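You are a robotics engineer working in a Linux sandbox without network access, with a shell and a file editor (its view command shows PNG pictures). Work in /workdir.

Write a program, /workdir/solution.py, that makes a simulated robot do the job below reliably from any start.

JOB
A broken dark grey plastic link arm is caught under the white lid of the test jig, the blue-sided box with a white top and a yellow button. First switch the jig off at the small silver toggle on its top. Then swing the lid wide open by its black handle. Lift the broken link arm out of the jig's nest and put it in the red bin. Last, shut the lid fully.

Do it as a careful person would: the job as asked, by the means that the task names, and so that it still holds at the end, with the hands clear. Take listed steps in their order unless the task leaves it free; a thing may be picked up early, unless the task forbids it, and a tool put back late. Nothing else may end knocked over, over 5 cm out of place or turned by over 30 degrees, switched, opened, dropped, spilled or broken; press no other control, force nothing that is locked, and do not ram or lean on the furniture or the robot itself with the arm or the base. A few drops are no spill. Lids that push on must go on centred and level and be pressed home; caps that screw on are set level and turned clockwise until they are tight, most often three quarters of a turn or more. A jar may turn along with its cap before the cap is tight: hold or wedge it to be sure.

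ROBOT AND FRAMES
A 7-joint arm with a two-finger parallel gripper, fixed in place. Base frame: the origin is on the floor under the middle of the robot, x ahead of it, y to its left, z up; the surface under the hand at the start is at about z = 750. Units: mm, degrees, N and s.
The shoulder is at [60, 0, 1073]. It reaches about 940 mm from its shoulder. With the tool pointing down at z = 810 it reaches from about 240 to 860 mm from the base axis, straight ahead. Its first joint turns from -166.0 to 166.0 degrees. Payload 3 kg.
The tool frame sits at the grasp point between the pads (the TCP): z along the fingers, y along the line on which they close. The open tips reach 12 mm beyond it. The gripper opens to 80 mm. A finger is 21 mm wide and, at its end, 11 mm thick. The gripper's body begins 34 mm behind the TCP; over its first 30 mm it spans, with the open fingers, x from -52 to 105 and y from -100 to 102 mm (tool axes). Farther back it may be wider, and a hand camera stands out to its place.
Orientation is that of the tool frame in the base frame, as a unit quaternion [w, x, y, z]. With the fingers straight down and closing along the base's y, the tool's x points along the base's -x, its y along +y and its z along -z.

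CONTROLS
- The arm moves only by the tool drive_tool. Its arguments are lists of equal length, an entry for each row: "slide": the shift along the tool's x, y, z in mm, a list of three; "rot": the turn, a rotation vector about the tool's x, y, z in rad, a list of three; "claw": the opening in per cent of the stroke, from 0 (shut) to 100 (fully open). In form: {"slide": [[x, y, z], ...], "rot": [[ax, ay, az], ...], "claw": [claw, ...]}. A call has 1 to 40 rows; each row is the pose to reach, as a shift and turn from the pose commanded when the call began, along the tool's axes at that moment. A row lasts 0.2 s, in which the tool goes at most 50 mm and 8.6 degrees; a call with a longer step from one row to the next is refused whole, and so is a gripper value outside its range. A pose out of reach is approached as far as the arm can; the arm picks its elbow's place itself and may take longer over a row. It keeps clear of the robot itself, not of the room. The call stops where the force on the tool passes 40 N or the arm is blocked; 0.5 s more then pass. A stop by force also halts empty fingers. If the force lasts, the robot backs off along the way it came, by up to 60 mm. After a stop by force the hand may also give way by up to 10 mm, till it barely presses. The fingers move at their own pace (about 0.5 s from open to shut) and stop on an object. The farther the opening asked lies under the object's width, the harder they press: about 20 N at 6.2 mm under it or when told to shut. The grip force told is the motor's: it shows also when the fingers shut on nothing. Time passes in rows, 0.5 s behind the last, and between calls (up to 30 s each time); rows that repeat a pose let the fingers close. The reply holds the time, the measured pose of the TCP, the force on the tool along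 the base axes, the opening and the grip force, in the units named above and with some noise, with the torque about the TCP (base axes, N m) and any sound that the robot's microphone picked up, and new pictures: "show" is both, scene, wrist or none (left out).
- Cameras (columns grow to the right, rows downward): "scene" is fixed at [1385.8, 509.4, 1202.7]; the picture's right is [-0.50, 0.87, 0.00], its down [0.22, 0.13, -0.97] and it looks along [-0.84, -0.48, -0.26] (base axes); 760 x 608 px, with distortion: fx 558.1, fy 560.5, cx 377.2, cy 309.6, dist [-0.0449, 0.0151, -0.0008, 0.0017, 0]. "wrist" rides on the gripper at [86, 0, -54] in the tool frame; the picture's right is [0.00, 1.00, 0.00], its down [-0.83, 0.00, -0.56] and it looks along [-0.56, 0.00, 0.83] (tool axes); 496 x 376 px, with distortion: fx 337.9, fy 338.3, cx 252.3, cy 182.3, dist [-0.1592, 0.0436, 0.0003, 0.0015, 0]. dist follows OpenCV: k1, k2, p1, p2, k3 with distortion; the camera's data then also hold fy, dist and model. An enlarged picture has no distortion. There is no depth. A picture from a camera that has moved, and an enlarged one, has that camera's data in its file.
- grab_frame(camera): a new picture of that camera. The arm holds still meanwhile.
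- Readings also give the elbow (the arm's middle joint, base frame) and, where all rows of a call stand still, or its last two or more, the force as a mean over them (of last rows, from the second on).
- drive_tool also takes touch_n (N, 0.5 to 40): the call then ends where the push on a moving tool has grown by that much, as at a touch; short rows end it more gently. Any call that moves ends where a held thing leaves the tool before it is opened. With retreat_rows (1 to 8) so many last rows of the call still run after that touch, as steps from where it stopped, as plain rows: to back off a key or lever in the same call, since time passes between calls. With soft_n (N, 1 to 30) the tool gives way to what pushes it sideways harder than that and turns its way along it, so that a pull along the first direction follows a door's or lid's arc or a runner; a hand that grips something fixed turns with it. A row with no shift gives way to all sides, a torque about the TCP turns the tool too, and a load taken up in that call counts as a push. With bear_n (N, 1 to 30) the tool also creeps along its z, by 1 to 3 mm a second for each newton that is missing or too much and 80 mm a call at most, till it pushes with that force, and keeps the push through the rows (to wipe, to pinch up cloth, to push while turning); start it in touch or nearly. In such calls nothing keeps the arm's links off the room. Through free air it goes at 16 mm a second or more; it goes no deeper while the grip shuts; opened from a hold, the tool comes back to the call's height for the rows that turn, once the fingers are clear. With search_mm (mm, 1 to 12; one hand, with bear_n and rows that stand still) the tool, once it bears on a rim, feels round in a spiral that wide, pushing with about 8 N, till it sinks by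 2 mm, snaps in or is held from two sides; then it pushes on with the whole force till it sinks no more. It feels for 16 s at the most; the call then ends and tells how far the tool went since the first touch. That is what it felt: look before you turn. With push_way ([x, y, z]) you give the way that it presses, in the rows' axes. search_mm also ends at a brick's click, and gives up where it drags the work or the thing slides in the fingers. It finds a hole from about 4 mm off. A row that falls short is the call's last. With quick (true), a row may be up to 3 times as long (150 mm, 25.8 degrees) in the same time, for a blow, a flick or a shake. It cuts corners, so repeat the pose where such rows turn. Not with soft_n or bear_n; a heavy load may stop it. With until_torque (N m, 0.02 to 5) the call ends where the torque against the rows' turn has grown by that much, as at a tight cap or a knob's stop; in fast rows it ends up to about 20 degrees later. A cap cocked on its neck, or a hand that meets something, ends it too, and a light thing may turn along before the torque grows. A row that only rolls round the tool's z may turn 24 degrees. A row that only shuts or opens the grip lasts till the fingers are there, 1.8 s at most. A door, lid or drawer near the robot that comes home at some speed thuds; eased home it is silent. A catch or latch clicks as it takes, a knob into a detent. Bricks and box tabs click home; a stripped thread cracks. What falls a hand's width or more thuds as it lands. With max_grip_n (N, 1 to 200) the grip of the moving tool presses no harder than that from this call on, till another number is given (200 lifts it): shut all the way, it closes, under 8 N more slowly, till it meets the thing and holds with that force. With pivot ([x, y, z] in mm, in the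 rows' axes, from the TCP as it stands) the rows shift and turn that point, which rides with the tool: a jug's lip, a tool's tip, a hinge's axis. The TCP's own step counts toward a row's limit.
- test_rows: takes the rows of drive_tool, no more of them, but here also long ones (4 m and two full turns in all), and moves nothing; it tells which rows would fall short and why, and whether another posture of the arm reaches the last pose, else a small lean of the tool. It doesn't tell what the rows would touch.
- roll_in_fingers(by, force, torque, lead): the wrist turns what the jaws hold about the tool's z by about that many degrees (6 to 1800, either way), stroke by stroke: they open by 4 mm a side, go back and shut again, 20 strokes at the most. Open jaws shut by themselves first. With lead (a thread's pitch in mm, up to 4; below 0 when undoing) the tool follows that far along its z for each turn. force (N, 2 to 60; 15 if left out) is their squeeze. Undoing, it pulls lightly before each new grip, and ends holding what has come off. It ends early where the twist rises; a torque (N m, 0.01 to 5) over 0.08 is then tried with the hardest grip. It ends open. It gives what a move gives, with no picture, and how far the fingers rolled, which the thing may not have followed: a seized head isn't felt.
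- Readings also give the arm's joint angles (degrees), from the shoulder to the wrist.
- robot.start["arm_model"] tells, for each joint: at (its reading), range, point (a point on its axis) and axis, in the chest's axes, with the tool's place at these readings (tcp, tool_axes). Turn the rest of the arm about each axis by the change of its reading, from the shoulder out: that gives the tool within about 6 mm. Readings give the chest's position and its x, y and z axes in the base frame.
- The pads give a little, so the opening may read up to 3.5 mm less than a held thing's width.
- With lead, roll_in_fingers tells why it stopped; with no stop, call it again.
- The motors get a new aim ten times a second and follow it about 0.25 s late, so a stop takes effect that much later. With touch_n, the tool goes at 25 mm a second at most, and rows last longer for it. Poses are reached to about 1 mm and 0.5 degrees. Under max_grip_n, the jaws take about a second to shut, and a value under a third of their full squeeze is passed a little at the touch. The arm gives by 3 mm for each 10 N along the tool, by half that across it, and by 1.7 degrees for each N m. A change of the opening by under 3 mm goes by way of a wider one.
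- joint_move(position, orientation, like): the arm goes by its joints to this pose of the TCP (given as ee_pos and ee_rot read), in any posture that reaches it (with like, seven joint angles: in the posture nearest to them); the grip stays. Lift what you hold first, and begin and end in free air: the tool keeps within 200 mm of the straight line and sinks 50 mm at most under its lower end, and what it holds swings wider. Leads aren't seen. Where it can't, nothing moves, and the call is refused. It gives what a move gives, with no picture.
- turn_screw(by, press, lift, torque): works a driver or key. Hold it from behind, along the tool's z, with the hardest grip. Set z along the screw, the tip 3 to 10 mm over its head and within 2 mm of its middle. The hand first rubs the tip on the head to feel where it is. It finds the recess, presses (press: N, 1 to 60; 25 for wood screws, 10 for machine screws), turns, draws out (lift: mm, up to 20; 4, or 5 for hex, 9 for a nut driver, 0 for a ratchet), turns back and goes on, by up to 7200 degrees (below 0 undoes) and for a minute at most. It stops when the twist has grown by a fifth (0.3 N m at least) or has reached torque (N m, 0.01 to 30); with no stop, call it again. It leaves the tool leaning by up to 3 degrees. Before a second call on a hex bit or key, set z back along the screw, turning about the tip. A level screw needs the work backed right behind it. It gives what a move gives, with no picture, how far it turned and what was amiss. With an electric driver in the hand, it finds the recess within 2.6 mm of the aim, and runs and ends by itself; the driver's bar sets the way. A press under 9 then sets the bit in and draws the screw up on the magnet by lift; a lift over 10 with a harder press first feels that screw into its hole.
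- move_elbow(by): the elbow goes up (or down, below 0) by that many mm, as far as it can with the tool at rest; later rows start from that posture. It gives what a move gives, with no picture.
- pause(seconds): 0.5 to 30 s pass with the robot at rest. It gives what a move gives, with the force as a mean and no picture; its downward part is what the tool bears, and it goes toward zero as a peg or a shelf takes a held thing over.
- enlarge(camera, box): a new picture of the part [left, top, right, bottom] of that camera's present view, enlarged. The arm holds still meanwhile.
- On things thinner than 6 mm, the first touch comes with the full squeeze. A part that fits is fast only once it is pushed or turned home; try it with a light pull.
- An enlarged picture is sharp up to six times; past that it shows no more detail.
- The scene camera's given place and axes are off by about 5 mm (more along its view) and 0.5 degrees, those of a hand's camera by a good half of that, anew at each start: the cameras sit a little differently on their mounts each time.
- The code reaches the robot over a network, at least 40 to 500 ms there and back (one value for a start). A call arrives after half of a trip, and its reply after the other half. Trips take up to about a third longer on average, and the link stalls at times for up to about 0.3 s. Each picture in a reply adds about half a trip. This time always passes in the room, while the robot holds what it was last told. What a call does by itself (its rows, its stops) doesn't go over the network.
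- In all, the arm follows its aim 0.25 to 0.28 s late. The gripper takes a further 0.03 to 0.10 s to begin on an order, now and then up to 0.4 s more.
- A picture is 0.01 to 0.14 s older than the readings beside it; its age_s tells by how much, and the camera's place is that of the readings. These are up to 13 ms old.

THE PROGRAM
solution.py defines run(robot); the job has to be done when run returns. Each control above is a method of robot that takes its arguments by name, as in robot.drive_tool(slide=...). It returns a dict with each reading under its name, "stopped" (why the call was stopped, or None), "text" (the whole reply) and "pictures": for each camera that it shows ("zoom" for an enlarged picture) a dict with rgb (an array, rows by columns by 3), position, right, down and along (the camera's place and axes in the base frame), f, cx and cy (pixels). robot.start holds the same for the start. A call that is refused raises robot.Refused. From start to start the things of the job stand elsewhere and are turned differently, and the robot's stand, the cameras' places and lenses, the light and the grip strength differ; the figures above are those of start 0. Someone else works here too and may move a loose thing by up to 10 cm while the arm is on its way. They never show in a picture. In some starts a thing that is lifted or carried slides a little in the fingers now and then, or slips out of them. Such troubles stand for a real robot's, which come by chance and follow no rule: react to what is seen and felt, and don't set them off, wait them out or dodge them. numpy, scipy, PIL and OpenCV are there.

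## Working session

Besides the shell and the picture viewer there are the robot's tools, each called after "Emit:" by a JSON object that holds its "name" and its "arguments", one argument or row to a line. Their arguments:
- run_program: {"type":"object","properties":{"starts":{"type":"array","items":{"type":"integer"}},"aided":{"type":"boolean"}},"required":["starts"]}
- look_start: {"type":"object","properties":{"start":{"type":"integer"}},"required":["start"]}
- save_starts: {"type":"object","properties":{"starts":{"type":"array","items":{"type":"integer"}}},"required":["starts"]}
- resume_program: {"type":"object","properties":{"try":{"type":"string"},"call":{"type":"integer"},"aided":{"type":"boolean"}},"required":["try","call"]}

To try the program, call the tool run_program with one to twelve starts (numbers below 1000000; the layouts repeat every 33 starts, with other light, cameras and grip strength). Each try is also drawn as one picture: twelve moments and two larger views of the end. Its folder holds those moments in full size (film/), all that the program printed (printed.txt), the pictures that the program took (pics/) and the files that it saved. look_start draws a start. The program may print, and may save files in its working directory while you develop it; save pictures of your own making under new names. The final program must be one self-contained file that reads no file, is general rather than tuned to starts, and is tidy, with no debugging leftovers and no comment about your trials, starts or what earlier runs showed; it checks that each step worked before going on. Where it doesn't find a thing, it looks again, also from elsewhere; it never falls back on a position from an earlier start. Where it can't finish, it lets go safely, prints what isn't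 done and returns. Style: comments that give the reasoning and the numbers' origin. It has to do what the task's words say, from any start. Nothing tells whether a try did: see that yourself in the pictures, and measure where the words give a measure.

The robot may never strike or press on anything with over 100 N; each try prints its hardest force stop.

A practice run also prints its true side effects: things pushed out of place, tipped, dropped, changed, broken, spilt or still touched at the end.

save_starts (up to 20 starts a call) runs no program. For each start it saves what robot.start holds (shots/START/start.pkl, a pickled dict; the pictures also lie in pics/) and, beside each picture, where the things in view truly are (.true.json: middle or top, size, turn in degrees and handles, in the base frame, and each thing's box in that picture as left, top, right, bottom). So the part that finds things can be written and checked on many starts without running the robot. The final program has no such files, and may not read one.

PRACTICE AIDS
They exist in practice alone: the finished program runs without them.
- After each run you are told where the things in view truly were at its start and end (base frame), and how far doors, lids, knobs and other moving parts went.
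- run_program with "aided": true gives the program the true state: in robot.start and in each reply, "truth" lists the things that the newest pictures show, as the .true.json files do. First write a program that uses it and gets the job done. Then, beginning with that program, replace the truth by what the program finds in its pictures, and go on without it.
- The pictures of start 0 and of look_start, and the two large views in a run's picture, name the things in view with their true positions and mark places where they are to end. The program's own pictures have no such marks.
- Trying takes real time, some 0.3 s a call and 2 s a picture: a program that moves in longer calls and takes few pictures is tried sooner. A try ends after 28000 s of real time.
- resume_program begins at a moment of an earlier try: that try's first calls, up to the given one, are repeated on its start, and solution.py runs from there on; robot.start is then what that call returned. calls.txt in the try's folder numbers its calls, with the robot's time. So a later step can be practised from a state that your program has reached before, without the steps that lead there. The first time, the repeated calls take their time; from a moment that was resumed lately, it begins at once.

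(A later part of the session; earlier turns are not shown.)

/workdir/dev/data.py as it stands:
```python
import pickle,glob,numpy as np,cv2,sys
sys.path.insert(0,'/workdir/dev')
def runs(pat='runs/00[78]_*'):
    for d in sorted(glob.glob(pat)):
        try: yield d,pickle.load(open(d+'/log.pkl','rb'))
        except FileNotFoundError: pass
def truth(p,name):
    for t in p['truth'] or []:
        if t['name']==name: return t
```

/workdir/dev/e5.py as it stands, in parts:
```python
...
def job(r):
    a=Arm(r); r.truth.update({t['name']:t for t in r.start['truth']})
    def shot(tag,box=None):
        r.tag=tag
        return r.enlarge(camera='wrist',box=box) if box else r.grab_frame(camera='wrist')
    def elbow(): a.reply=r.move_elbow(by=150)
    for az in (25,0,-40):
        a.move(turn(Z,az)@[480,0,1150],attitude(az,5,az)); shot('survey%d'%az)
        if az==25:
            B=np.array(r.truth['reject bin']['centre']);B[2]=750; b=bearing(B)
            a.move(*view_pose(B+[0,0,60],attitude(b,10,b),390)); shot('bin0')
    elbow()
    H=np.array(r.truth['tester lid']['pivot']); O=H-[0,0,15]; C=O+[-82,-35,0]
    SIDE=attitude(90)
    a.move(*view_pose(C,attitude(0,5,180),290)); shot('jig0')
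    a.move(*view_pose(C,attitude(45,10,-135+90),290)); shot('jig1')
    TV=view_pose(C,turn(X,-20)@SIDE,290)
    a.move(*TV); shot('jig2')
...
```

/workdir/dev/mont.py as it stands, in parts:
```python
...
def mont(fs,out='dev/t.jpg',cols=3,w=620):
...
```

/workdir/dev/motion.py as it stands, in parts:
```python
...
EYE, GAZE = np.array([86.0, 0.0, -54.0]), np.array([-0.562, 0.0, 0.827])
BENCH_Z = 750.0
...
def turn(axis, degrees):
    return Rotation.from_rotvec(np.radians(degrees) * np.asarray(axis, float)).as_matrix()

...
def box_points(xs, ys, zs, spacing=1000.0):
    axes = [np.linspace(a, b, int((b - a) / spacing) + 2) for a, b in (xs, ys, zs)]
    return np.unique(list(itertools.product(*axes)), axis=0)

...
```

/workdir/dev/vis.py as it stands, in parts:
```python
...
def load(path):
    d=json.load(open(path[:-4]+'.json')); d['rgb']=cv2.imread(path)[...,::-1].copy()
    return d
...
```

View /workdir/dev/t.jpg

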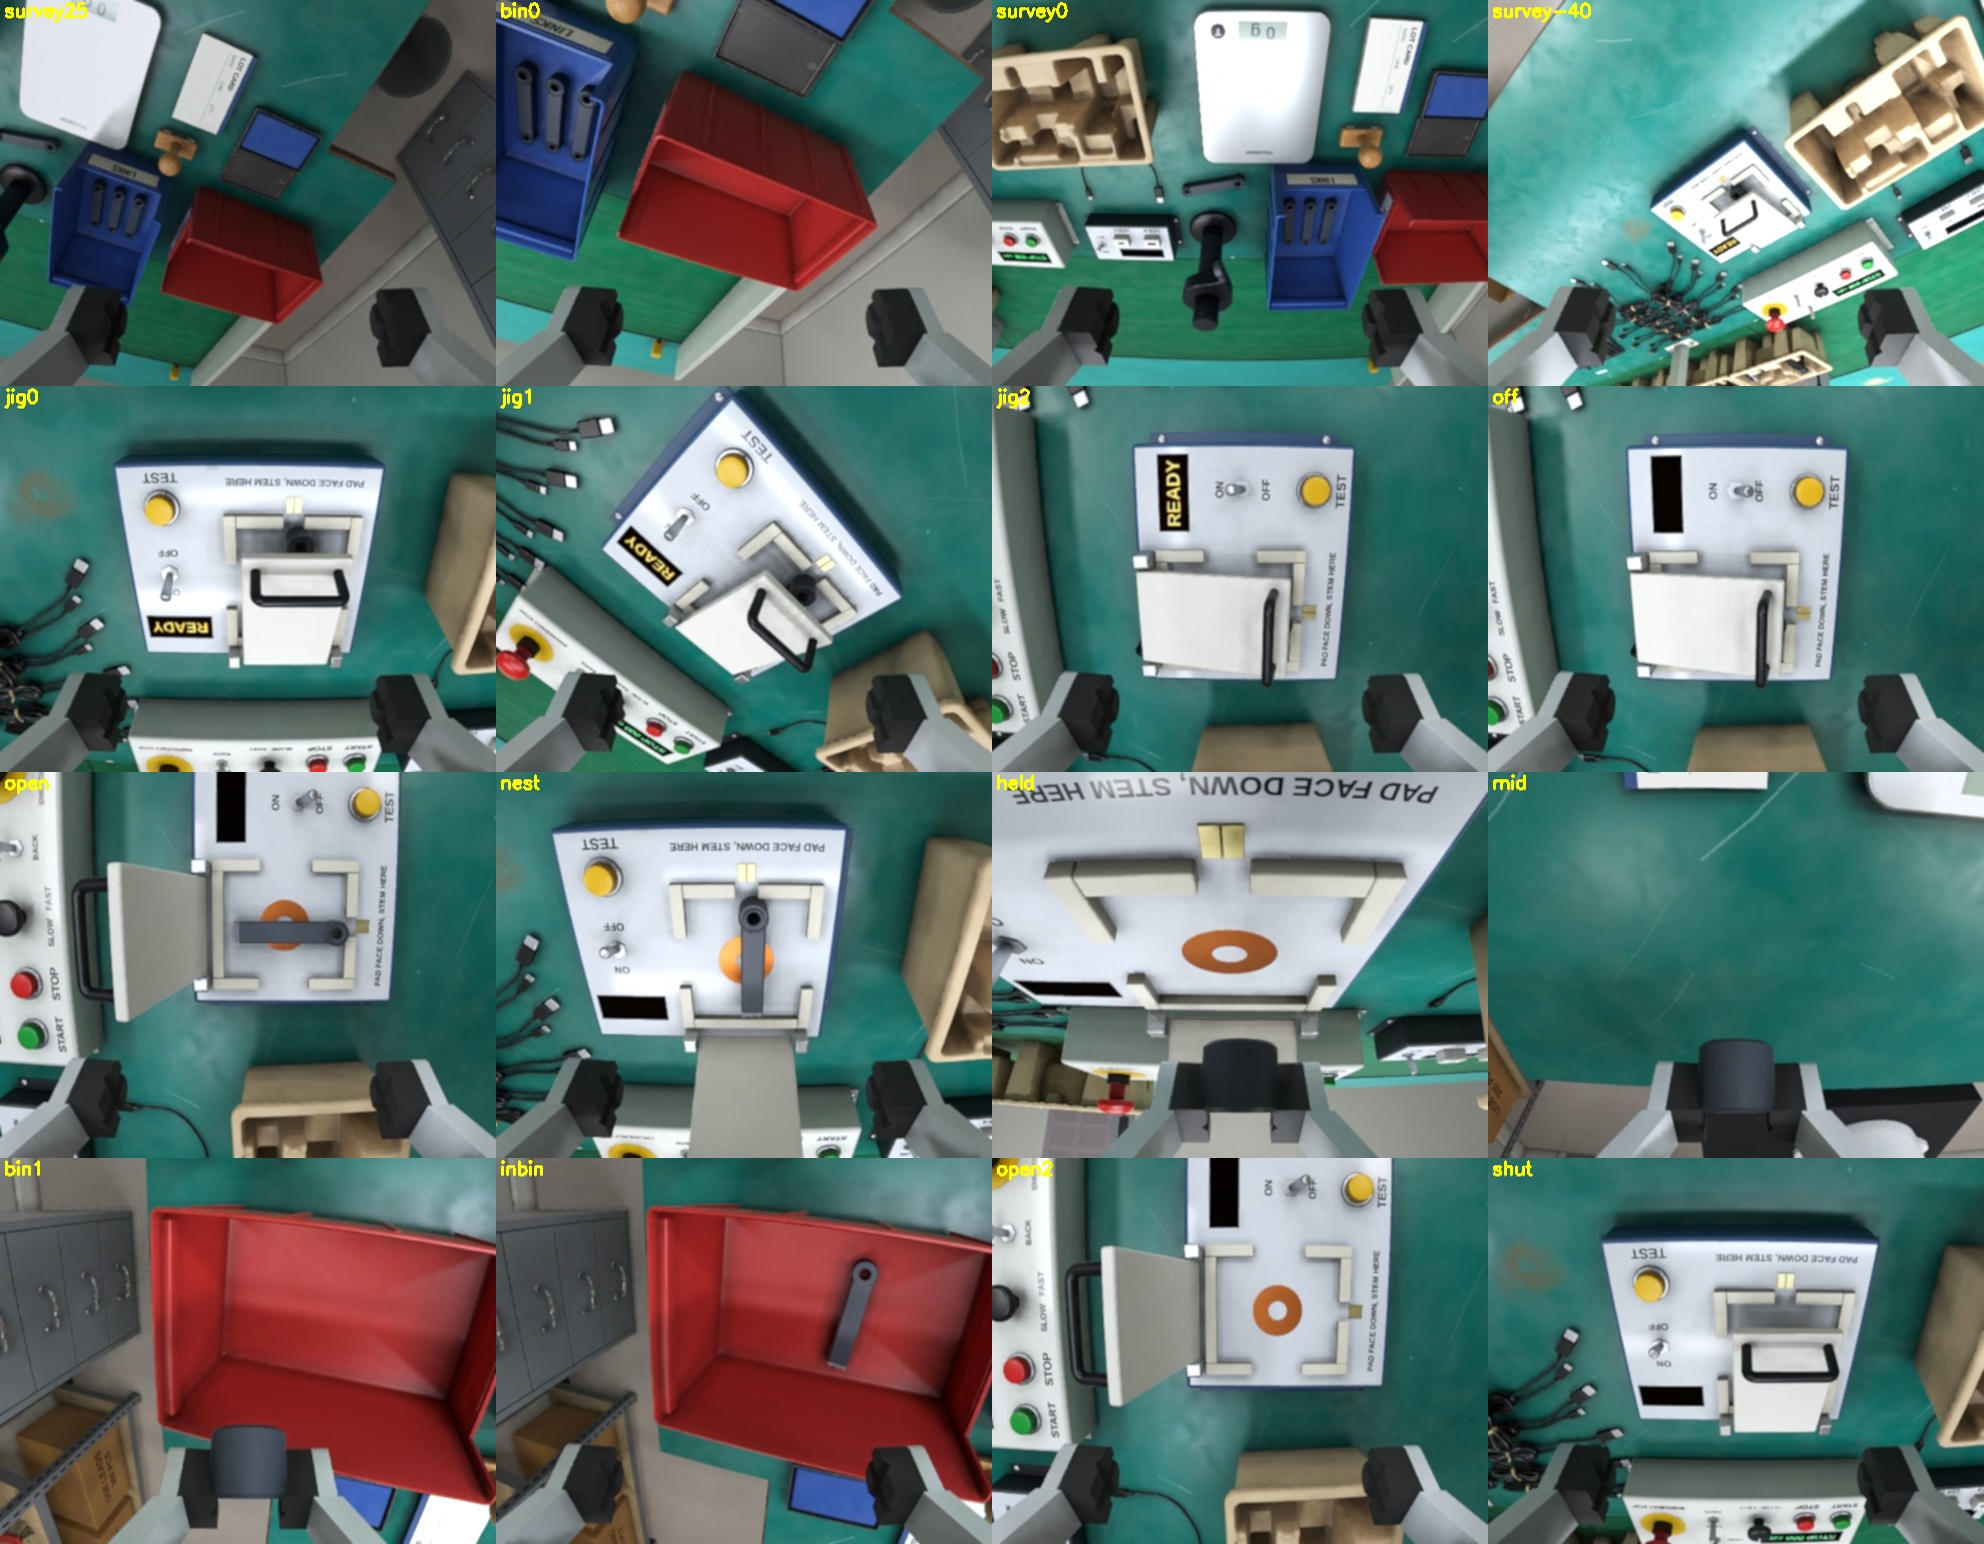

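```bash
cd /workdir; cat > dev/vision.py <<'E'
from motion import *

class View:
    def __init__(self, picture, gap, mount=np.zeros(6)):
        self.rgb = picture["rgb"].astype(np.float32)
        self.focus = np.array([picture["f"], picture["fy"]])
        self.middle = np.array([picture["cx"], picture["cy"]])
        self.dist = np.array(picture["dist"], float)
        self.given = np.array(picture["position"], float), np.array([picture[k] for k in ("right", "down", "along")], float)
        self.remount(mount)
        self.clear = np.ones(self.rgb.shape[:2], np.uint8)
        to_camera = np.array([Y, np.cross(GAZE, Y), GAZE])
        inner = gap / 2 - 4 if gap > 70 else 0
        for side in (-1, 1):
            finger = np.vstack([box_points((-14, 14), (inner, gap / 2 + 15), (16, 16)), box_points((-16, 16), (inner, gap / 2 + 34), (-25, -25))])
            corners = self.lens((finger * [1, side, 1] - EYE) @ to_camera.T)
            cv2.fillConvexPoly(self.clear, cv2.convexHull(corners.astype(np.int32)), 0)

    def remount(self, mount):
        place, axes = self.given
        self.place, self.axes = place + mount[:3] @ axes, turn(mount[3:], 1.0) @ axes

    def lens(self, local):
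        x, y = np.moveaxis(local[..., :2] / np.maximum(local[..., 2:], 1e-3), -1, 0)
        k1, k2, p1, p2, k3 = self.dist
        r = np.minimum(x * x + y * y, 1.2)
        gain = 1 + k1 * r + k2 * r ** 2 + k3 * r ** 3
        bent = [x * gain + 2 * p1 * x * y + p2 * (r + 2 * x * x), y * gain + p1 * (r + 2 * y * y) + 2 * p2 * x * y]
        return np.stack(bent, -1) * self.focus + self.middle

    def pixels(self, points):
        return self.lens((points - self.place) @ self.axes.T)

    def rays(self, pixels):
        matrix = np.array([[self.focus[0], 0, self.middle[0]], [0, self.focus[1], self.middle[1]], [0, 0, 1]])
        flat = cv2.undistortPoints(np.array(pixels, float).reshape(-1, 1, 2), matrix, self.dist)[:, 0]
        return np.c_[flat, np.ones(len(flat))]

    def at_height(self, pixels, z):
        rays = self.rays(pixels) @ self.axes
        return self.place + rays * (z - self.place[2]) / rays[:, 2:]

    def sample(self, image, points):
        where = np.moveaxis(self.pixels(points)[..., ::-1], -1, 0)
        return ndimage.map_coordinates(np.where(self.clear, image, np.nan), where, order=1, cval=np.nan)

    @property
    def white(self):
        return self.rgb.min(2)

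    @property
    def yellow(self):
        r, g, b = np.moveaxis(self.rgb, 2, 0)
        return (b < 0.6 * g) & (g > 0.62 * r) & (g < 1.15 * r) & (r > 70)

PLATE_Z = BENCH_Z + 35
PLATE = (-170.0, 5.0), (-135.0, 65.0)
DISPLAY = (-38.0, -13.0), (-130.0, -69.0)
BUTTON = np.array([-140.0, -103.0, 13.0])

class Frame:
    def __init__(self, origin, yaw):
        self.origin, self.yaw, self.axes = np.asarray(origin, float), yaw, turn(Z, yaw)
    def __call__(self, points):
        return self.origin + np.asarray(points, float) @ self.axes.T
    def local(self, points):
        return (points - self.origin) @ self.axes

def within(points, area, margin=0.0):
    (x0, x1), (y0, y1) = area
    x, y = points[..., 0], points[..., 1]
    return (x > x0 - margin) & (x < x1 + margin) & (y > y0 - margin) & (y < y1 + margin)

def spot_jig(view):
    grid = box_points((-185, 20), (-150, 80), (0, 0), 5.0)
    grid = grid[~within(grid, ((-135, 25), (-55, 55)))]
    bright = within(grid, PLATE) & ~within(grid, DISPLAY) & (np.linalg.norm(grid[:, :2] - BUTTON[:2], axis=1) > 12)
    _, _, stats, middles = cv2.connectedComponentsWithStats(view.yellow.astype(np.uint8))
    best, found = 0.0, None
    for button in view.at_height(middles, PLATE_Z + BUTTON[2])[1:][stats[1:, cv2.CC_STAT_AREA] >= 25]:
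        frames = [Frame(button - turn(Z, yaw) @ BUTTON, yaw) for yaw in range(-180, 180, 3)]
        for frame, seen in zip(frames, view.sample(view.white, np.array([f(grid) for f in frames]))):
            ok = np.isfinite(seen)
            if ok.mean() > 0.7:
                score = np.corrcoef(seen[ok], bright[ok])[0, 1]
                if score > best:
                    best, found = score, frame
    return found, best

def outline(area, outward):
    (x0, x1), (y0, y1) = area
    sides = [(box_points((x, x), (y0 + 4, y1 - 4), (0, 0), 4.0), sign * X) for x, sign in ((x0, -outward), (x1, outward))]
    sides += [(box_points((x0 + 4, x1 - 4), (y, y), (0, 0), 4.0), sign * Y) for y, sign in ((y0, -outward), (y1, outward))]
    return np.vstack([np.c_[p, np.tile(n, (len(p), 1))] for p, n in sides])

def measure_jig(views, jig, zs=2.0):
    edges = np.vstack([outline(PLATE, 1), outline(DISPLAY, -1)])
    edges = edges[~within(edges, ((-135, 25), (-55, 55)))]
    points, normals = edges[:, :3], edges[:, 3:]
    state = np.r_[jig.origin, jig.yaw, np.zeros(6)]

    def apply(state):
        for view in views:
            view.remount(state[4:])
        return Frame(state[:3], state[3])

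    for reach in (10.0, 5.0, 2.0):
        jig, steps, marks = apply(state), np.arange(-reach - 1, reach + 1.01, 0.2), []
        for view in views:
            profile = view.sample(view.white, jig(points[:, None] + steps[:, None] * normals[:, None]))
            fall = np.nan_to_num(profile[:, :-10] - profile[:, 10:])
            peak = fall.max(1, keepdims=True)
            near = np.abs(steps[5:-5] - steps[5:-5][fall.argmax(1), None]) < 1.5
            weight = near * np.maximum(fall - 0.6 * peak, 0) + 1e-9
            offset = weight @ steps[5:-5] / weight.sum(1)
            ok = np.isfinite(profile).all(1) & (peak[:, 0] > 0.2 * np.nanmax(profile))
            marks.append((ok, view.pixels(jig(points + offset[:, None] * normals)[ok])))

        def misfit(state):
            jig = apply(state)
            across = [((jig.local(view.at_height(pixels, jig.origin[2])) - points[ok]) * normals[ok]).sum(1) for view, (ok, pixels) in zip(views, marks)]
            return np.concatenate(across)

        def residuals(state):
            return np.r_[np.arcsinh(misfit(state) / (0.15*reach)) *0.15*reach/ 1.5, (state[2] - PLATE_Z) / zs, state[4:7] / 2.0, state[7:] / 0.3]
        state = optimize.least_squares(residuals, state, x_scale=1.0, diff_step=None).x
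    error = misfit(state)
    return apply(state), state[4:], (np.abs(error) < 0.7).sum() / (len(points) * len(views)), np.median(np.abs(error)), marks
E
cat > dev/t_jig.py <<'E'
import sys,time; sys.path.insert(0,'dev')
from data import *; from vision import *
np.set_printoptions(precision=2,suppress=True,linewidth=200)
for d,L in runs():
    H=[truth(p,'tester lid') for p in L['pics'] if truth(p,'tester lid')][0]['pivot']; O=np.array(H)-[0,0,15]
    P={p['tag']:p for p in L['pics'] if p['cam']=='wrist'}
    V=lambda t:View(P[t]['pic'],P[t]['gap'])
    out=[]
    for t in P:
        if t.startswith(('survey','bin0','jig0')):
            t0=time.time(); f,s=spot_jig(V(t)); out.append((t,round(s,2),None if f is None or s<.6 else ((f.origin-O)[:2].round(),f.yaw)))
    print(d,out,round(time.time()-t0,2))
    j,_=spot_jig(V('jig0'))
    for zs in (1.,5.):
        t0=time.time();r=measure_jig([V(t) for t in('jig0','jig1','jig2') if t in P],j,zs)
        print('   ',zs,r[0].origin-O,round(r[0].yaw,2),r[1],round(r[2],2),round(r[3],2),round(time.time()-t0,2))
E
python3 dev/t_jig.py
```

```text
Traceback (most recent call last):
  File "/workdir/dev/t_jig.py", line 11, in <module>
    t0=time.time(); f,s=spot_jig(V(t)); out.append((t,round(s,2),None if f is None or s<.6 else ((f.origin-O)[:2].round(),f.yaw)))
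                                 ~^^^
  File "/workdir/dev/t_jig.py", line 7, in <lambda>
    V=lambda t:View(P[t]['pic'],P[t]['gap'])
               ~~~~^^^^^^^^^^^^^^^^^^^^^^^^^
  File "/workdir/dev/vision.py", line 13, in __init__
    inner = gap / 2 - 4 if gap > 70 else 0
                           ^^^^^^^^
TypeError: '>' not supported between instances of 'NoneType' and 'int'
```

```bash
cd /workdir; python3 - <<'E'
import pickle
L=pickle.load(open('runs/008_start3/log.pkl','rb'))
print([(p['tag'],p['gap'],p['ee_pos']) for p in L['pics']][:3])
E
cat >> dev/data.py <<'E'
def gap(p):
    return p['gap'] if p['gap'] is not None else 18 if p['tag'] in('held','mid','bin1') else 80
E
sed -i "s/P\[t\]\['gap'\]/gap(P[t])/" dev/t_jig.py; python3 dev/t_jig.py
```

```text
[('survey25', None, None), ('bin0', None, None), ('survey0', None, None)]
runs/007_start0 [('survey35', 0.0, None), ('survey0', np.float64(0.36), None), ('survey-40', np.float64(0.77), (array([0., 2.]), -3)), ('jig0', np.float64(0.89), (array([-2.,  4.]), 0))] 0.25
    1.0 [-0.49  0.6   0.15] -0.01 [-0.55  0.38 -1.15  0.04 -0.01  0.  ] 0.95 0.12 0.41
    5.0 [-0.51  0.61  0.24] -0.01 [-0.56  0.42 -1.23  0.04 -0.01  0.  ] 0.95 0.12 0.37
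runs/007_start2 [('survey35', np.float64(0.33), None), ('survey0', np.float64(0.39), None), ('survey-40', np.float64(0.79), (array([-6.,  2.]), 0)), ('jig0', np.float64(0.8), (array([-4., -2.]), 0)), ('bin0', 0.0, None)] 0.02
    1.0 [-0.44 -1.87  1.28] -0.13 [-0.03  0.42  6.81  0.24 -0.1  -0.06] 0.96 0.08 0.37
    5.0 [-0.56 -1.77  2.03] -0.11 [ 0.02  0.79  6.09  0.22 -0.1  -0.03] 0.96 0.09 0.39
runs/008_start0 [('survey25', np.float64(0.02), None), ('bin0', 0.0, None), ('survey0', np.float64(0.35), None), ('survey-40', np.float64(0.76), (array([1., 2.]), -3)), ('jig0', np.float64(0.89), (array([-2.,  4.]), 0))] 0.32
    1.0 [-0.49  0.83  0.47] 0.0 [-0.3   0.41 -1.46  0.08  0.04  0.  ] 0.95 0.11 0.43
    5.0 [-0.54  0.86  0.75] 0.01 [-0.32  0.53 -1.71  0.08  0.03  0.  ] 0.96 0.1 0.42
runs/008_start12 [('survey25', np.float64(0.37), None), ('bin0', np.float64(0.14), None), ('survey0', np.float64(0.42), None), ('survey-40', np.float64(0.83), (array([-5.,  7.]), 0)), ('jig0', np.float64(0.82), (array([-4.,  3.]), 0))] 0.48
    1.0 [-0.64  1.54  1.14] 0.07 [-0.76  0.39  4.95  0.3   0.   -0.11] 0.96 0.11 0.3
    5.0 [-0.77  1.65  1.8 ] 0.1 [-0.8   0.7   4.32  0.29 -0.01 -0.09] 0.96 0.12 0.3
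runs/008_start3 [('survey25', np.float64(0.33), None), ('bin0', np.float64(0.14), None), ('survey0', np.float64(0.38), None), ('survey-40', np.float64(0.79), (array([-8.,  3.]), 0)), ('jig0', np.float64(0.86), (array([-2., -2.]), 0))] 0.2
    1.0 [ 0.47 -1.46  1.39] -0.35 [ 2.02 -0.8   3.48  0.28 -0.09 -0.  ] 0.9 0.15 0.33
    5.0 [ 0.28 -1.33  2.49] -0.35 [ 1.85 -0.4   2.48  0.29 -0.14 -0.02] 0.92 0.15 0.38
runs/008_start4 [('survey25', np.float64(0.36), None), ('bin0', np.float64(0.26), None), ('survey0', np.float64(0.38), None), ('survey-40', np.float64(0.76), (array([-1.,  2.]), 0)), ('jig0', np.float64(0.77), (array([-1.,  1.]), 0))] 0.34
    1.0 [-0.96 -0.12  1.63] 0.13 [-1.23 -0.96  6.46 -0.12 -0.01 -0.05] 0.96 0.11 0.35
    5.0 [-1.2   0.08  3.09] 0.16 [-1.04 -0.45  5.09 -0.1  -0.01 -0.02] 0.96 0.11 0.3
runs/008_start5 [('survey25', np.float64(0.3), None), ('bin0', 0.0, None), ('survey0', np.float64(0.38), None), ('survey-40', np.float64(0.77), (array([-4.,  0.]), 0)), ('jig0', np.float64(0.88), (array([-1., -1.]), 0))] 0.19
    1.0 [-1.19 -0.42  0.46] 0.03 [ 2.63 -0.67 -0.89 -0.15 -0.14 -0.  ] 0.91 0.11 0.3
    5.0 [-1.25 -0.37  0.79] 0.03 [ 2.62 -0.54 -1.19 -0.15 -0.14 -0.  ] 0.9 0.1 0.32
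runs/008_start8 [('survey25', np.float64(0.04), None), ('bin0', np.float64(0.0), None), ('survey0', np.float64(0.36), None), ('survey-40', np.float64(0.75), (array([-6.,  3.]), -3)), ('jig0', np.float64(0.86), (array([-9., -1.]), 0))] 0.18
    1.0 [-0.09 -0.83  1.16] 0.05 [ 0.26  4.81  6.4   0.35 -0.15 -0.08] 0.94 0.1 0.3
    5.0 [-0.24 -0.71  2.1 ] 0.05 [ 0.21  5.17  5.55  0.36 -0.18 -0.08] 0.94 0.11 0.3
```

```bash
cd /workdir; sed -i 's|state\[4:7\] / 2.0, state\[7:\] / 0.3\]|state[4:] / [3, 3, 6, 0.3, 0.3, 0.3]]|' dev/vision.py
cat > dev/t_jig2.py <<'E'
import sys,time; sys.path.insert(0,'dev')
from data import *; from vision import *
np.set_printoptions(precision=2,suppress=True,linewidth=200)
edges = np.vstack([outline(PLATE, 1), outline(DISPLAY, -1)])
edges = edges[~within(edges, ((-135, 25), (-55, 55)))]
key=[(tuple(e[3:5].astype(int)),float(e[:3]@np.abs(e[3:]))) for e in edges]; ks=sorted(set(key)); print(ks)
for d,L in runs('runs/00[78]*'):
    H=[truth(p,'tester lid') for p in L['pics'] if truth(p,'tester lid')][0]['pivot']; O=np.array(H)-[0,0,15]
    P={p['tag']:p for p in L['pics'] if p['cam']=='wrist'}
    V=lambda t:View(P[t]['pic'],gap(P[t]))
    j,_=spot_jig(V('jig0'))
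    for tags in (('jig0','jig1','jig2'),('jig0','jig1','jig2','survey-40'),('jig0','jig1','jig2','survey-40','nest','open','shut')):
        vs=[V(t) for t in tags if t in P]
        r=measure_jig(vs,j,2.)
        print(d[5:],r[0].origin-O,round(r[0].yaw,2),r[1],round(r[2],2),round(r[3],2))
    if d[-1] in '2 3':
      for v,(ok,pix),t in zip(vs,r[4],tags):
        e=((r[0].local(v.at_height(pix,r[0].origin[2]))-edges[ok,:3])*edges[ok,3:]).sum(1)
        kk=[k for k,o in zip(key,ok) if o]
        print('    ',t.ljust(10),np.array([np.median([x for x,k in zip(e,kk) if k==q] or [np.nan]) for q in ks]))
E
python3 dev/t_jig2.py
```

```text
[((np.int64(-1), np.int64(0)), -170.0), ((np.int64(-1), np.int64(0)), -13.0), ((np.int64(0), np.int64(-1)), -135.0), ((np.int64(0), np.int64(-1)), -69.0), ((np.int64(0), np.int64(1)), -130.0), ((np.int64(0), np.int64(1)), 65.0), ((np.int64(1), np.int64(0)), -38.0), ((np.int64(1), np.int64(0)), 5.0)]
007_start0 [-0.54  0.64  0.39] 0.01 [-0.65  0.55 -1.4   0.03 -0.03  0.01] 0.95 0.12
007_start0 [-0.73  1.02  0.49] 0.17 [-0.91 -0.26 -1.34  0.2  -0.11  0.15] 0.79 0.16
007_start0 [-0.3   0.99 -0.25] -0.01 [-0.94  0.09 -0.83  0.12 -0.1  -0.03] 0.81 0.27
007_start2 [-0.38 -1.89  1.03] -0.14 [-0.04  0.22  7.15  0.26 -0.1  -0.06] 0.96 0.07
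007_start2 [-0.51 -1.6   1.11] -0.0 [-0.69  0.21  7.14  0.27 -0.24  0.04] 0.83 0.1
007_start2 [-0.28 -1.67  0.79] -0.05 [-1.12  0.11  7.35  0.27 -0.28 -0.02] 0.84 0.16
     jig0       [ 0.09  0.05  0.2   0.36  0.1  -0.13  0.09 -0.17]
     jig1       [-0.02 -0.07  0.13  0.01  0.35  0.16  0.21 -0.03]
     jig2       [ 0.08  0.02  0.06  0.08  0.4  -0.13 -0.12  0.12]
     survey-40  [1.36 0.38 0.34 0.64 0.4  1.   0.49 0.39]
     nest       [-0.24 -0.2  -0.51 -0.18  0.65  0.14  0.12 -0.08]
     open       [-0.04 -0.25   nan -0.58   nan  0.55  0.13  0.53]
     shut       [ 0.13  0.13  0.02 -0.01  0.39 -0.19 -0.21  0.03]
008_start0 [-0.56  0.88  0.89] 0.01 [-0.37  0.69 -1.88  0.06  0.02  0.01] 0.96 0.1
008_start0 [-0.73  1.29  0.86] 0.24 [-1.04  0.49 -1.73  0.1  -0.12  0.2 ] 0.82 0.15
008_start0 [-0.6   1.26  0.3 ] 0.2 [-1.    0.35 -1.35  0.09 -0.12  0.15] 0.83 0.18
008_start12 [-0.61  1.55  1.04] 0.07 [-0.85  0.3   5.12  0.31 -0.01 -0.11] 0.96 0.11
008_start12 [-0.68  1.61  1.09] 0.06 [-1.12  0.27  5.17  0.33 -0.08 -0.13] 0.84 0.17
008_start12 [-0.43  1.54  0.51] 0.03 [-1.41  0.04  5.56  0.32 -0.11 -0.18] 0.82 0.22
     jig0       [ 0.09  0.31 -0.08  0.18  0.43  0.02 -0.04 -0.27]
     jig1       [ 0.02  0.05  0.35  0.29  0.21 -0.04  0.25 -0.02]
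     jig2       [ 0.27  0.26  0.13  0.07  0.35 -0.21 -0.24  0.07]
     survey-40  [1.09 0.72 0.32 0.5  0.54 0.94 0.49 0.2 ]
     nest       [-0.23  0.28 -0.89 -0.39  1.17  0.31  0.04 -0.13]
     open       [-0.12 -0.11   nan -0.64   nan  0.6   0.04  0.54]
     shut       [-0.14 -0.11  0.25  0.49  0.12 -0.18  0.25  0.22]
008_start3 [ 0.46 -1.5   1.58] -0.4 [ 2.25 -0.87  3.39  0.31 -0.05 -0.04] 0.9 0.15
008_start3 [ 0.17 -1.01  1.92] -0.16 [ 0.61 -1.2   3.21  0.4  -0.39  0.12] 0.79 0.23
008_start3 [ 0.5  -1.01  1.25] -0.18 [ 0.4  -1.28  3.6   0.37 -0.4   0.08] 0.76 0.29
     jig0       [ 0.12  0.95 -0.03  0.39  0.97 -0.05  0.24 -0.31]
     jig1       [-0.06  0.51  0.45  0.58  0.52  0.03  0.64  0.1 ]
     jig2       [ 0.46  0.55  0.18  0.3   0.77 -0.03 -0.02  0.01]
     survey-40  [1.98 1.84 0.4  0.15 1.54 1.41 0.24 0.08]
     nest       [-0.54  0.54 -0.72 -0.2   1.35  0.26  0.47 -0.18]
     open       [-0.03  0.03   nan -0.61   nan  0.97  0.6   0.75]
     shut       [-0.12  0.53  0.13  0.56  0.64 -0.1   0.72  0.06]
008_start4 [-0.94 -0.08  1.51] 0.15 [-1.43 -1.24  6.71 -0.07 -0.05 -0.03] 0.95 0.11
008_start4 [-1.    0.05  1.49] 0.17 [-1.64 -1.56  6.87 -0.   -0.11 -0.04] 0.79 0.15
008_start4 [-0.7  -0.12  0.66] 0.02 [-1.29 -1.28  7.43 -0.11 -0.04 -0.17] 0.83 0.22
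008_start5 [-1.24 -0.44  0.82] -0.02 [ 2.99 -0.56 -1.22 -0.14 -0.08 -0.04] 0.91 0.1
008_start5 [-1.49  0.01  0.94] 0.19 [ 2.09 -0.81 -1.26 -0.07 -0.27  0.11] 0.77 0.16
008_start5 [-1.09 -0.44  0.14] -0.06 [ 2.78 -0.58 -0.73 -0.19 -0.13 -0.11] 0.78 0.21
008_start8 [-0.01 -0.87  1.08] 0.02 [ 0.36  5.19  6.54  0.28 -0.13 -0.09] 0.94 0.08
008_start8 [-0.23 -0.42  1.13] 0.26 [-0.33  4.78  6.6   0.37 -0.29  0.09] 0.81 0.12
008_start8 [-0.03 -0.35  0.61] 0.24 [-0.56  4.74  6.97  0.35 -0.32  0.06] 0.79 0.18
```

```bash
cd /workdir; cat > dev/t_jig3.py <<'E'
import sys,time; sys.path.insert(0,'dev')
from data import *; from vision import *
import vision
np.set_printoptions(precision=2,suppress=True,linewidth=200)
D=list(runs('runs/00[78]*'))
for g in (1,2.2):
  print(g)
  for d,L in D:
    H=[truth(p,'tester lid') for p in L['pics'] if truth(p,'tester lid')][0]['pivot']; O=np.array(H)-[0,0,15]
    P={p['tag']:p for p in L['pics'] if p['cam']=='wrist'}
    View.white=property(lambda s:s.rgb.min(2)**g)
    V=lambda t:View(P[t]['pic'],gap(P[t]))
    j=Frame(O+[2,2,0],1)
    vs=[V(t) for t in ('jig0','jig1','jig2') if t in P]
    r=measure_jig(vs,j,1.)
    print(d[5:],r[0].origin-O,round(r[0].yaw,2),r[1],round(r[2],2),round(r[3],2),[round(P[t]['pic']['age_s'],2) for t in ('jig0','jig1','jig2') if t in P])
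E
python3 dev/t_jig3.py; head -12 runs/008_start3/calls_log.txt | cut -c1-200
```

```text
1
007_start0 [-0.52  0.63  0.26] 0.01 [-0.64  0.49 -1.28  0.03 -0.03  0.01] 0.95 0.12 [0.05, 0.04, 0.03]
007_start2 [-0.33 -1.93  0.73] -0.14 [-0.03  0.06  7.43  0.26 -0.09 -0.07] 0.96 0.07 [0.03, 0.03, 0.04]
008_start0 [-0.52  0.85  0.61] 0.01 [-0.35  0.55 -1.62  0.07  0.03  0.01] 0.96 0.1 [0.03, 0.03, 0.02]
008_start12 [-0.55  1.49  0.71] 0.06 [-0.81  0.13  5.43  0.32  0.   -0.11] 0.96 0.11 [0.04, 0.03, 0.05]
008_start3 [ 0.57 -1.58  0.96] -0.4 [ 2.36 -1.13  3.96  0.31 -0.02 -0.03] 0.89 0.15 [0.04, 0.04, 0.03]
008_start4 [-0.86 -0.15  0.98] 0.15 [-1.37 -1.47  7.19 -0.07 -0.03 -0.04] 0.95 0.09 [0.04, 0.03, 0.03]
008_start5 [-1.19 -0.49  0.52] -0.03 [ 3.01 -0.7  -0.95 -0.14 -0.07 -0.04] 0.91 0.1 [0.03, 0.02, 0.02]
008_start8 [ 0.05 -0.93  0.68] 0.02 [ 0.45  5.    6.9   0.28 -0.1  -0.08] 0.92 0.09 [0.03, 0.03, 0.03]
2.2
007_start0 [-0.45  0.61  0.14] -0.01 [-0.77  0.4  -2.    0.05 -0.06 -0.01] 0.95 0.13 [0.05, 0.04, 0.03]
007_start2 [-0.2  -2.    0.51] -0.16 [-0.05  0.1   7.09  0.25 -0.08 -0.07] 0.94 0.08 [0.03, 0.03, 0.04]
008_start0 [-0.47  0.88  0.57] 0.0 [-0.47  0.42 -2.4   0.1  -0.   -0.01] 0.92 0.1 [0.03, 0.03, 0.02]
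008_start12 [-0.43  1.47  0.49] 0.06 [-0.89  0.16  5.03  0.31 -0.01 -0.11] 0.94 0.11 [0.04, 0.03, 0.05]
008_start3 [ 0.67 -1.57  1.02] -0.44 [ 2.05 -1.3   2.9   0.36 -0.08 -0.1 ] 0.94 0.14 [0.04, 0.04, 0.03]
008_start4 [-0.79 -0.14  0.94] 0.13 [-1.59 -1.52  6.41 -0.04 -0.07 -0.07] 0.94 0.08 [0.04, 0.03, 0.03]
008_start5 [-1.12 -0.44  0.41] -0.02 [ 2.94 -0.94 -1.96 -0.08 -0.08 -0.04] 0.96 0.12 [0.03, 0.02, 0.02]
008_start8 [ 0.15 -0.94  0.75] -0.02 [ 0.16  4.9   5.87  0.33 -0.16 -0.14] 0.93 0.07 [0.03, 0.03, 0.03]
4.1  17  [435.4, 203.3, 1150.7] F [-0.4, 0.5, 0.1] gap 80.0 0.1 j [-2, -30, 26, 135, 14, 68, -8]  
  picture 0 survey25 wrist [('switch', 22.0, '', ''), ('er lid', 11.8, '', ''), ('nk arm', [593.0, -470.0, 793.0], 0.0, 0), ('ct bin', [790.0, 353.0, 812.0], -2.0, 0)]
6.7 survey25 8  [628.5, 276.0, 1051.4] F [-0.4, -0.1, 0.5] gap 80.0 0.1 j [-4, 12, 32, 110, -9, 50, 6]  
  picture 1 bin0 wrist [('switch', 22.0, '', ''), ('er lid', 11.8, '', ''), ('nk arm', [593.0, -470.0, 793.0], 0.0, 0), ('ct bin', [790.0, 353.0, 812.0], -2.0, 0)]
9.9 bin0 11  [479.1, 0.3, 1150.0] F [0.2, -0.2, 0.6] gap 80.0 0.1 j [-18, -30, 16, 136, 9, 67, -7]  
  picture 2 survey0 wrist [('switch', 22.0, '', ''), ('er lid', 11.8, '', ''), ('nk arm', [593.0, -470.0, 793.0], 0.0, 0), ('ct bin', [790.0, 353.0, 812.0], -2.0, 0)]
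13.1 survey0 11  [367.5, -308.7, 1149.4] F [0.1, -0.7, -0.1] gap 80.0 0.1 j [-40, -25, -4, 134, -2, 66, -4]  
  picture 3 survey-40 wrist [('switch', 22.0, '', ''), ('er lid', 11.8, '', ''), ('nk arm', [593.0, -470.0, 793.0], 0.0, 0), ('ct bin', [790.0, 353.0, 812.0], -2.0, 0)]
14.4 survey-40 0 {'by': 150} [367.6, -308.3, 1149.5] F [0.0, 0.3, 0.1] gap 80.0 0.0 j [-40, -25, -4, 134, -2, 66, -4]  ['out of reach, approached as far as the arm can: row 1']
17.3 survey-40 11  [527.5, -509.1, 975.9] F [0.0, -0.3, 0.6] gap 80.0 0.0 j [-43, 32, -4, 86, -2, 65, -46]  
  picture 4 jig0 wrist [('switch', 22.0, '', ''), ('er lid', 11.8, '', ''), ('nk arm', [593.0, -470.0, 793.0], 0.0, 0), ('ct bin', [790.0, 353.0, 812.0], -2.0, 0)]
20.7 jig0 12  [510.3, -541.4, 968.6] F [0.2, 0.1, -0.8] gap 80.0 0.1 j [-54, 28, 4, 97, -1, 45, -95]  
```

```bash
cd /workdir; python3 - <<'E'
import sys; sys.path.insert(0,'dev')
from data import *; from vision import *; from mont import mont
ims=[]
for d,L in runs('runs/008*'):
    P={p['tag']:p for p in L['pics'] if p['cam']=='wrist'}
    for t in('bin0','bin1'):
        p=P[t]; v=View(p['pic'],gap(p)); T=truth(p,'reject bin')
        F=Frame([*T['centre'][:2],750],T['yaw'])
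        im=cv2.resize(p['pic']['rgb'][...,::-1],None,fx=2,fy=2,interpolation=cv2.INTER_CUBIC)
        c=box_points((-75,75),(-117.5,117.5),(0,125))
        for i,a in enumerate(c):
            for b in c[:i]:
                if (a!=b).sum()==1:
                    pts=v.pixels(F(np.linspace(a,b,20)))*2+.5
                    cv2.polylines(im,[pts.astype(np.int32)],False,(0,255,255) if a[1]<0 and b[1]<0 else (255,255,255),1)
        cs,_=cv2.findContours(cv2.resize(1-v.clear,None,fx=2,fy=2),0,2); cv2.drawContours(im,cs,-1,(0,255,0))
        cv2.putText(im,d[5:]+t,(4,26),0,1,(0,255,255),2); ims.append(im)
mont(ims,cols=4,w=500)
E
```

```text
(no output)
```

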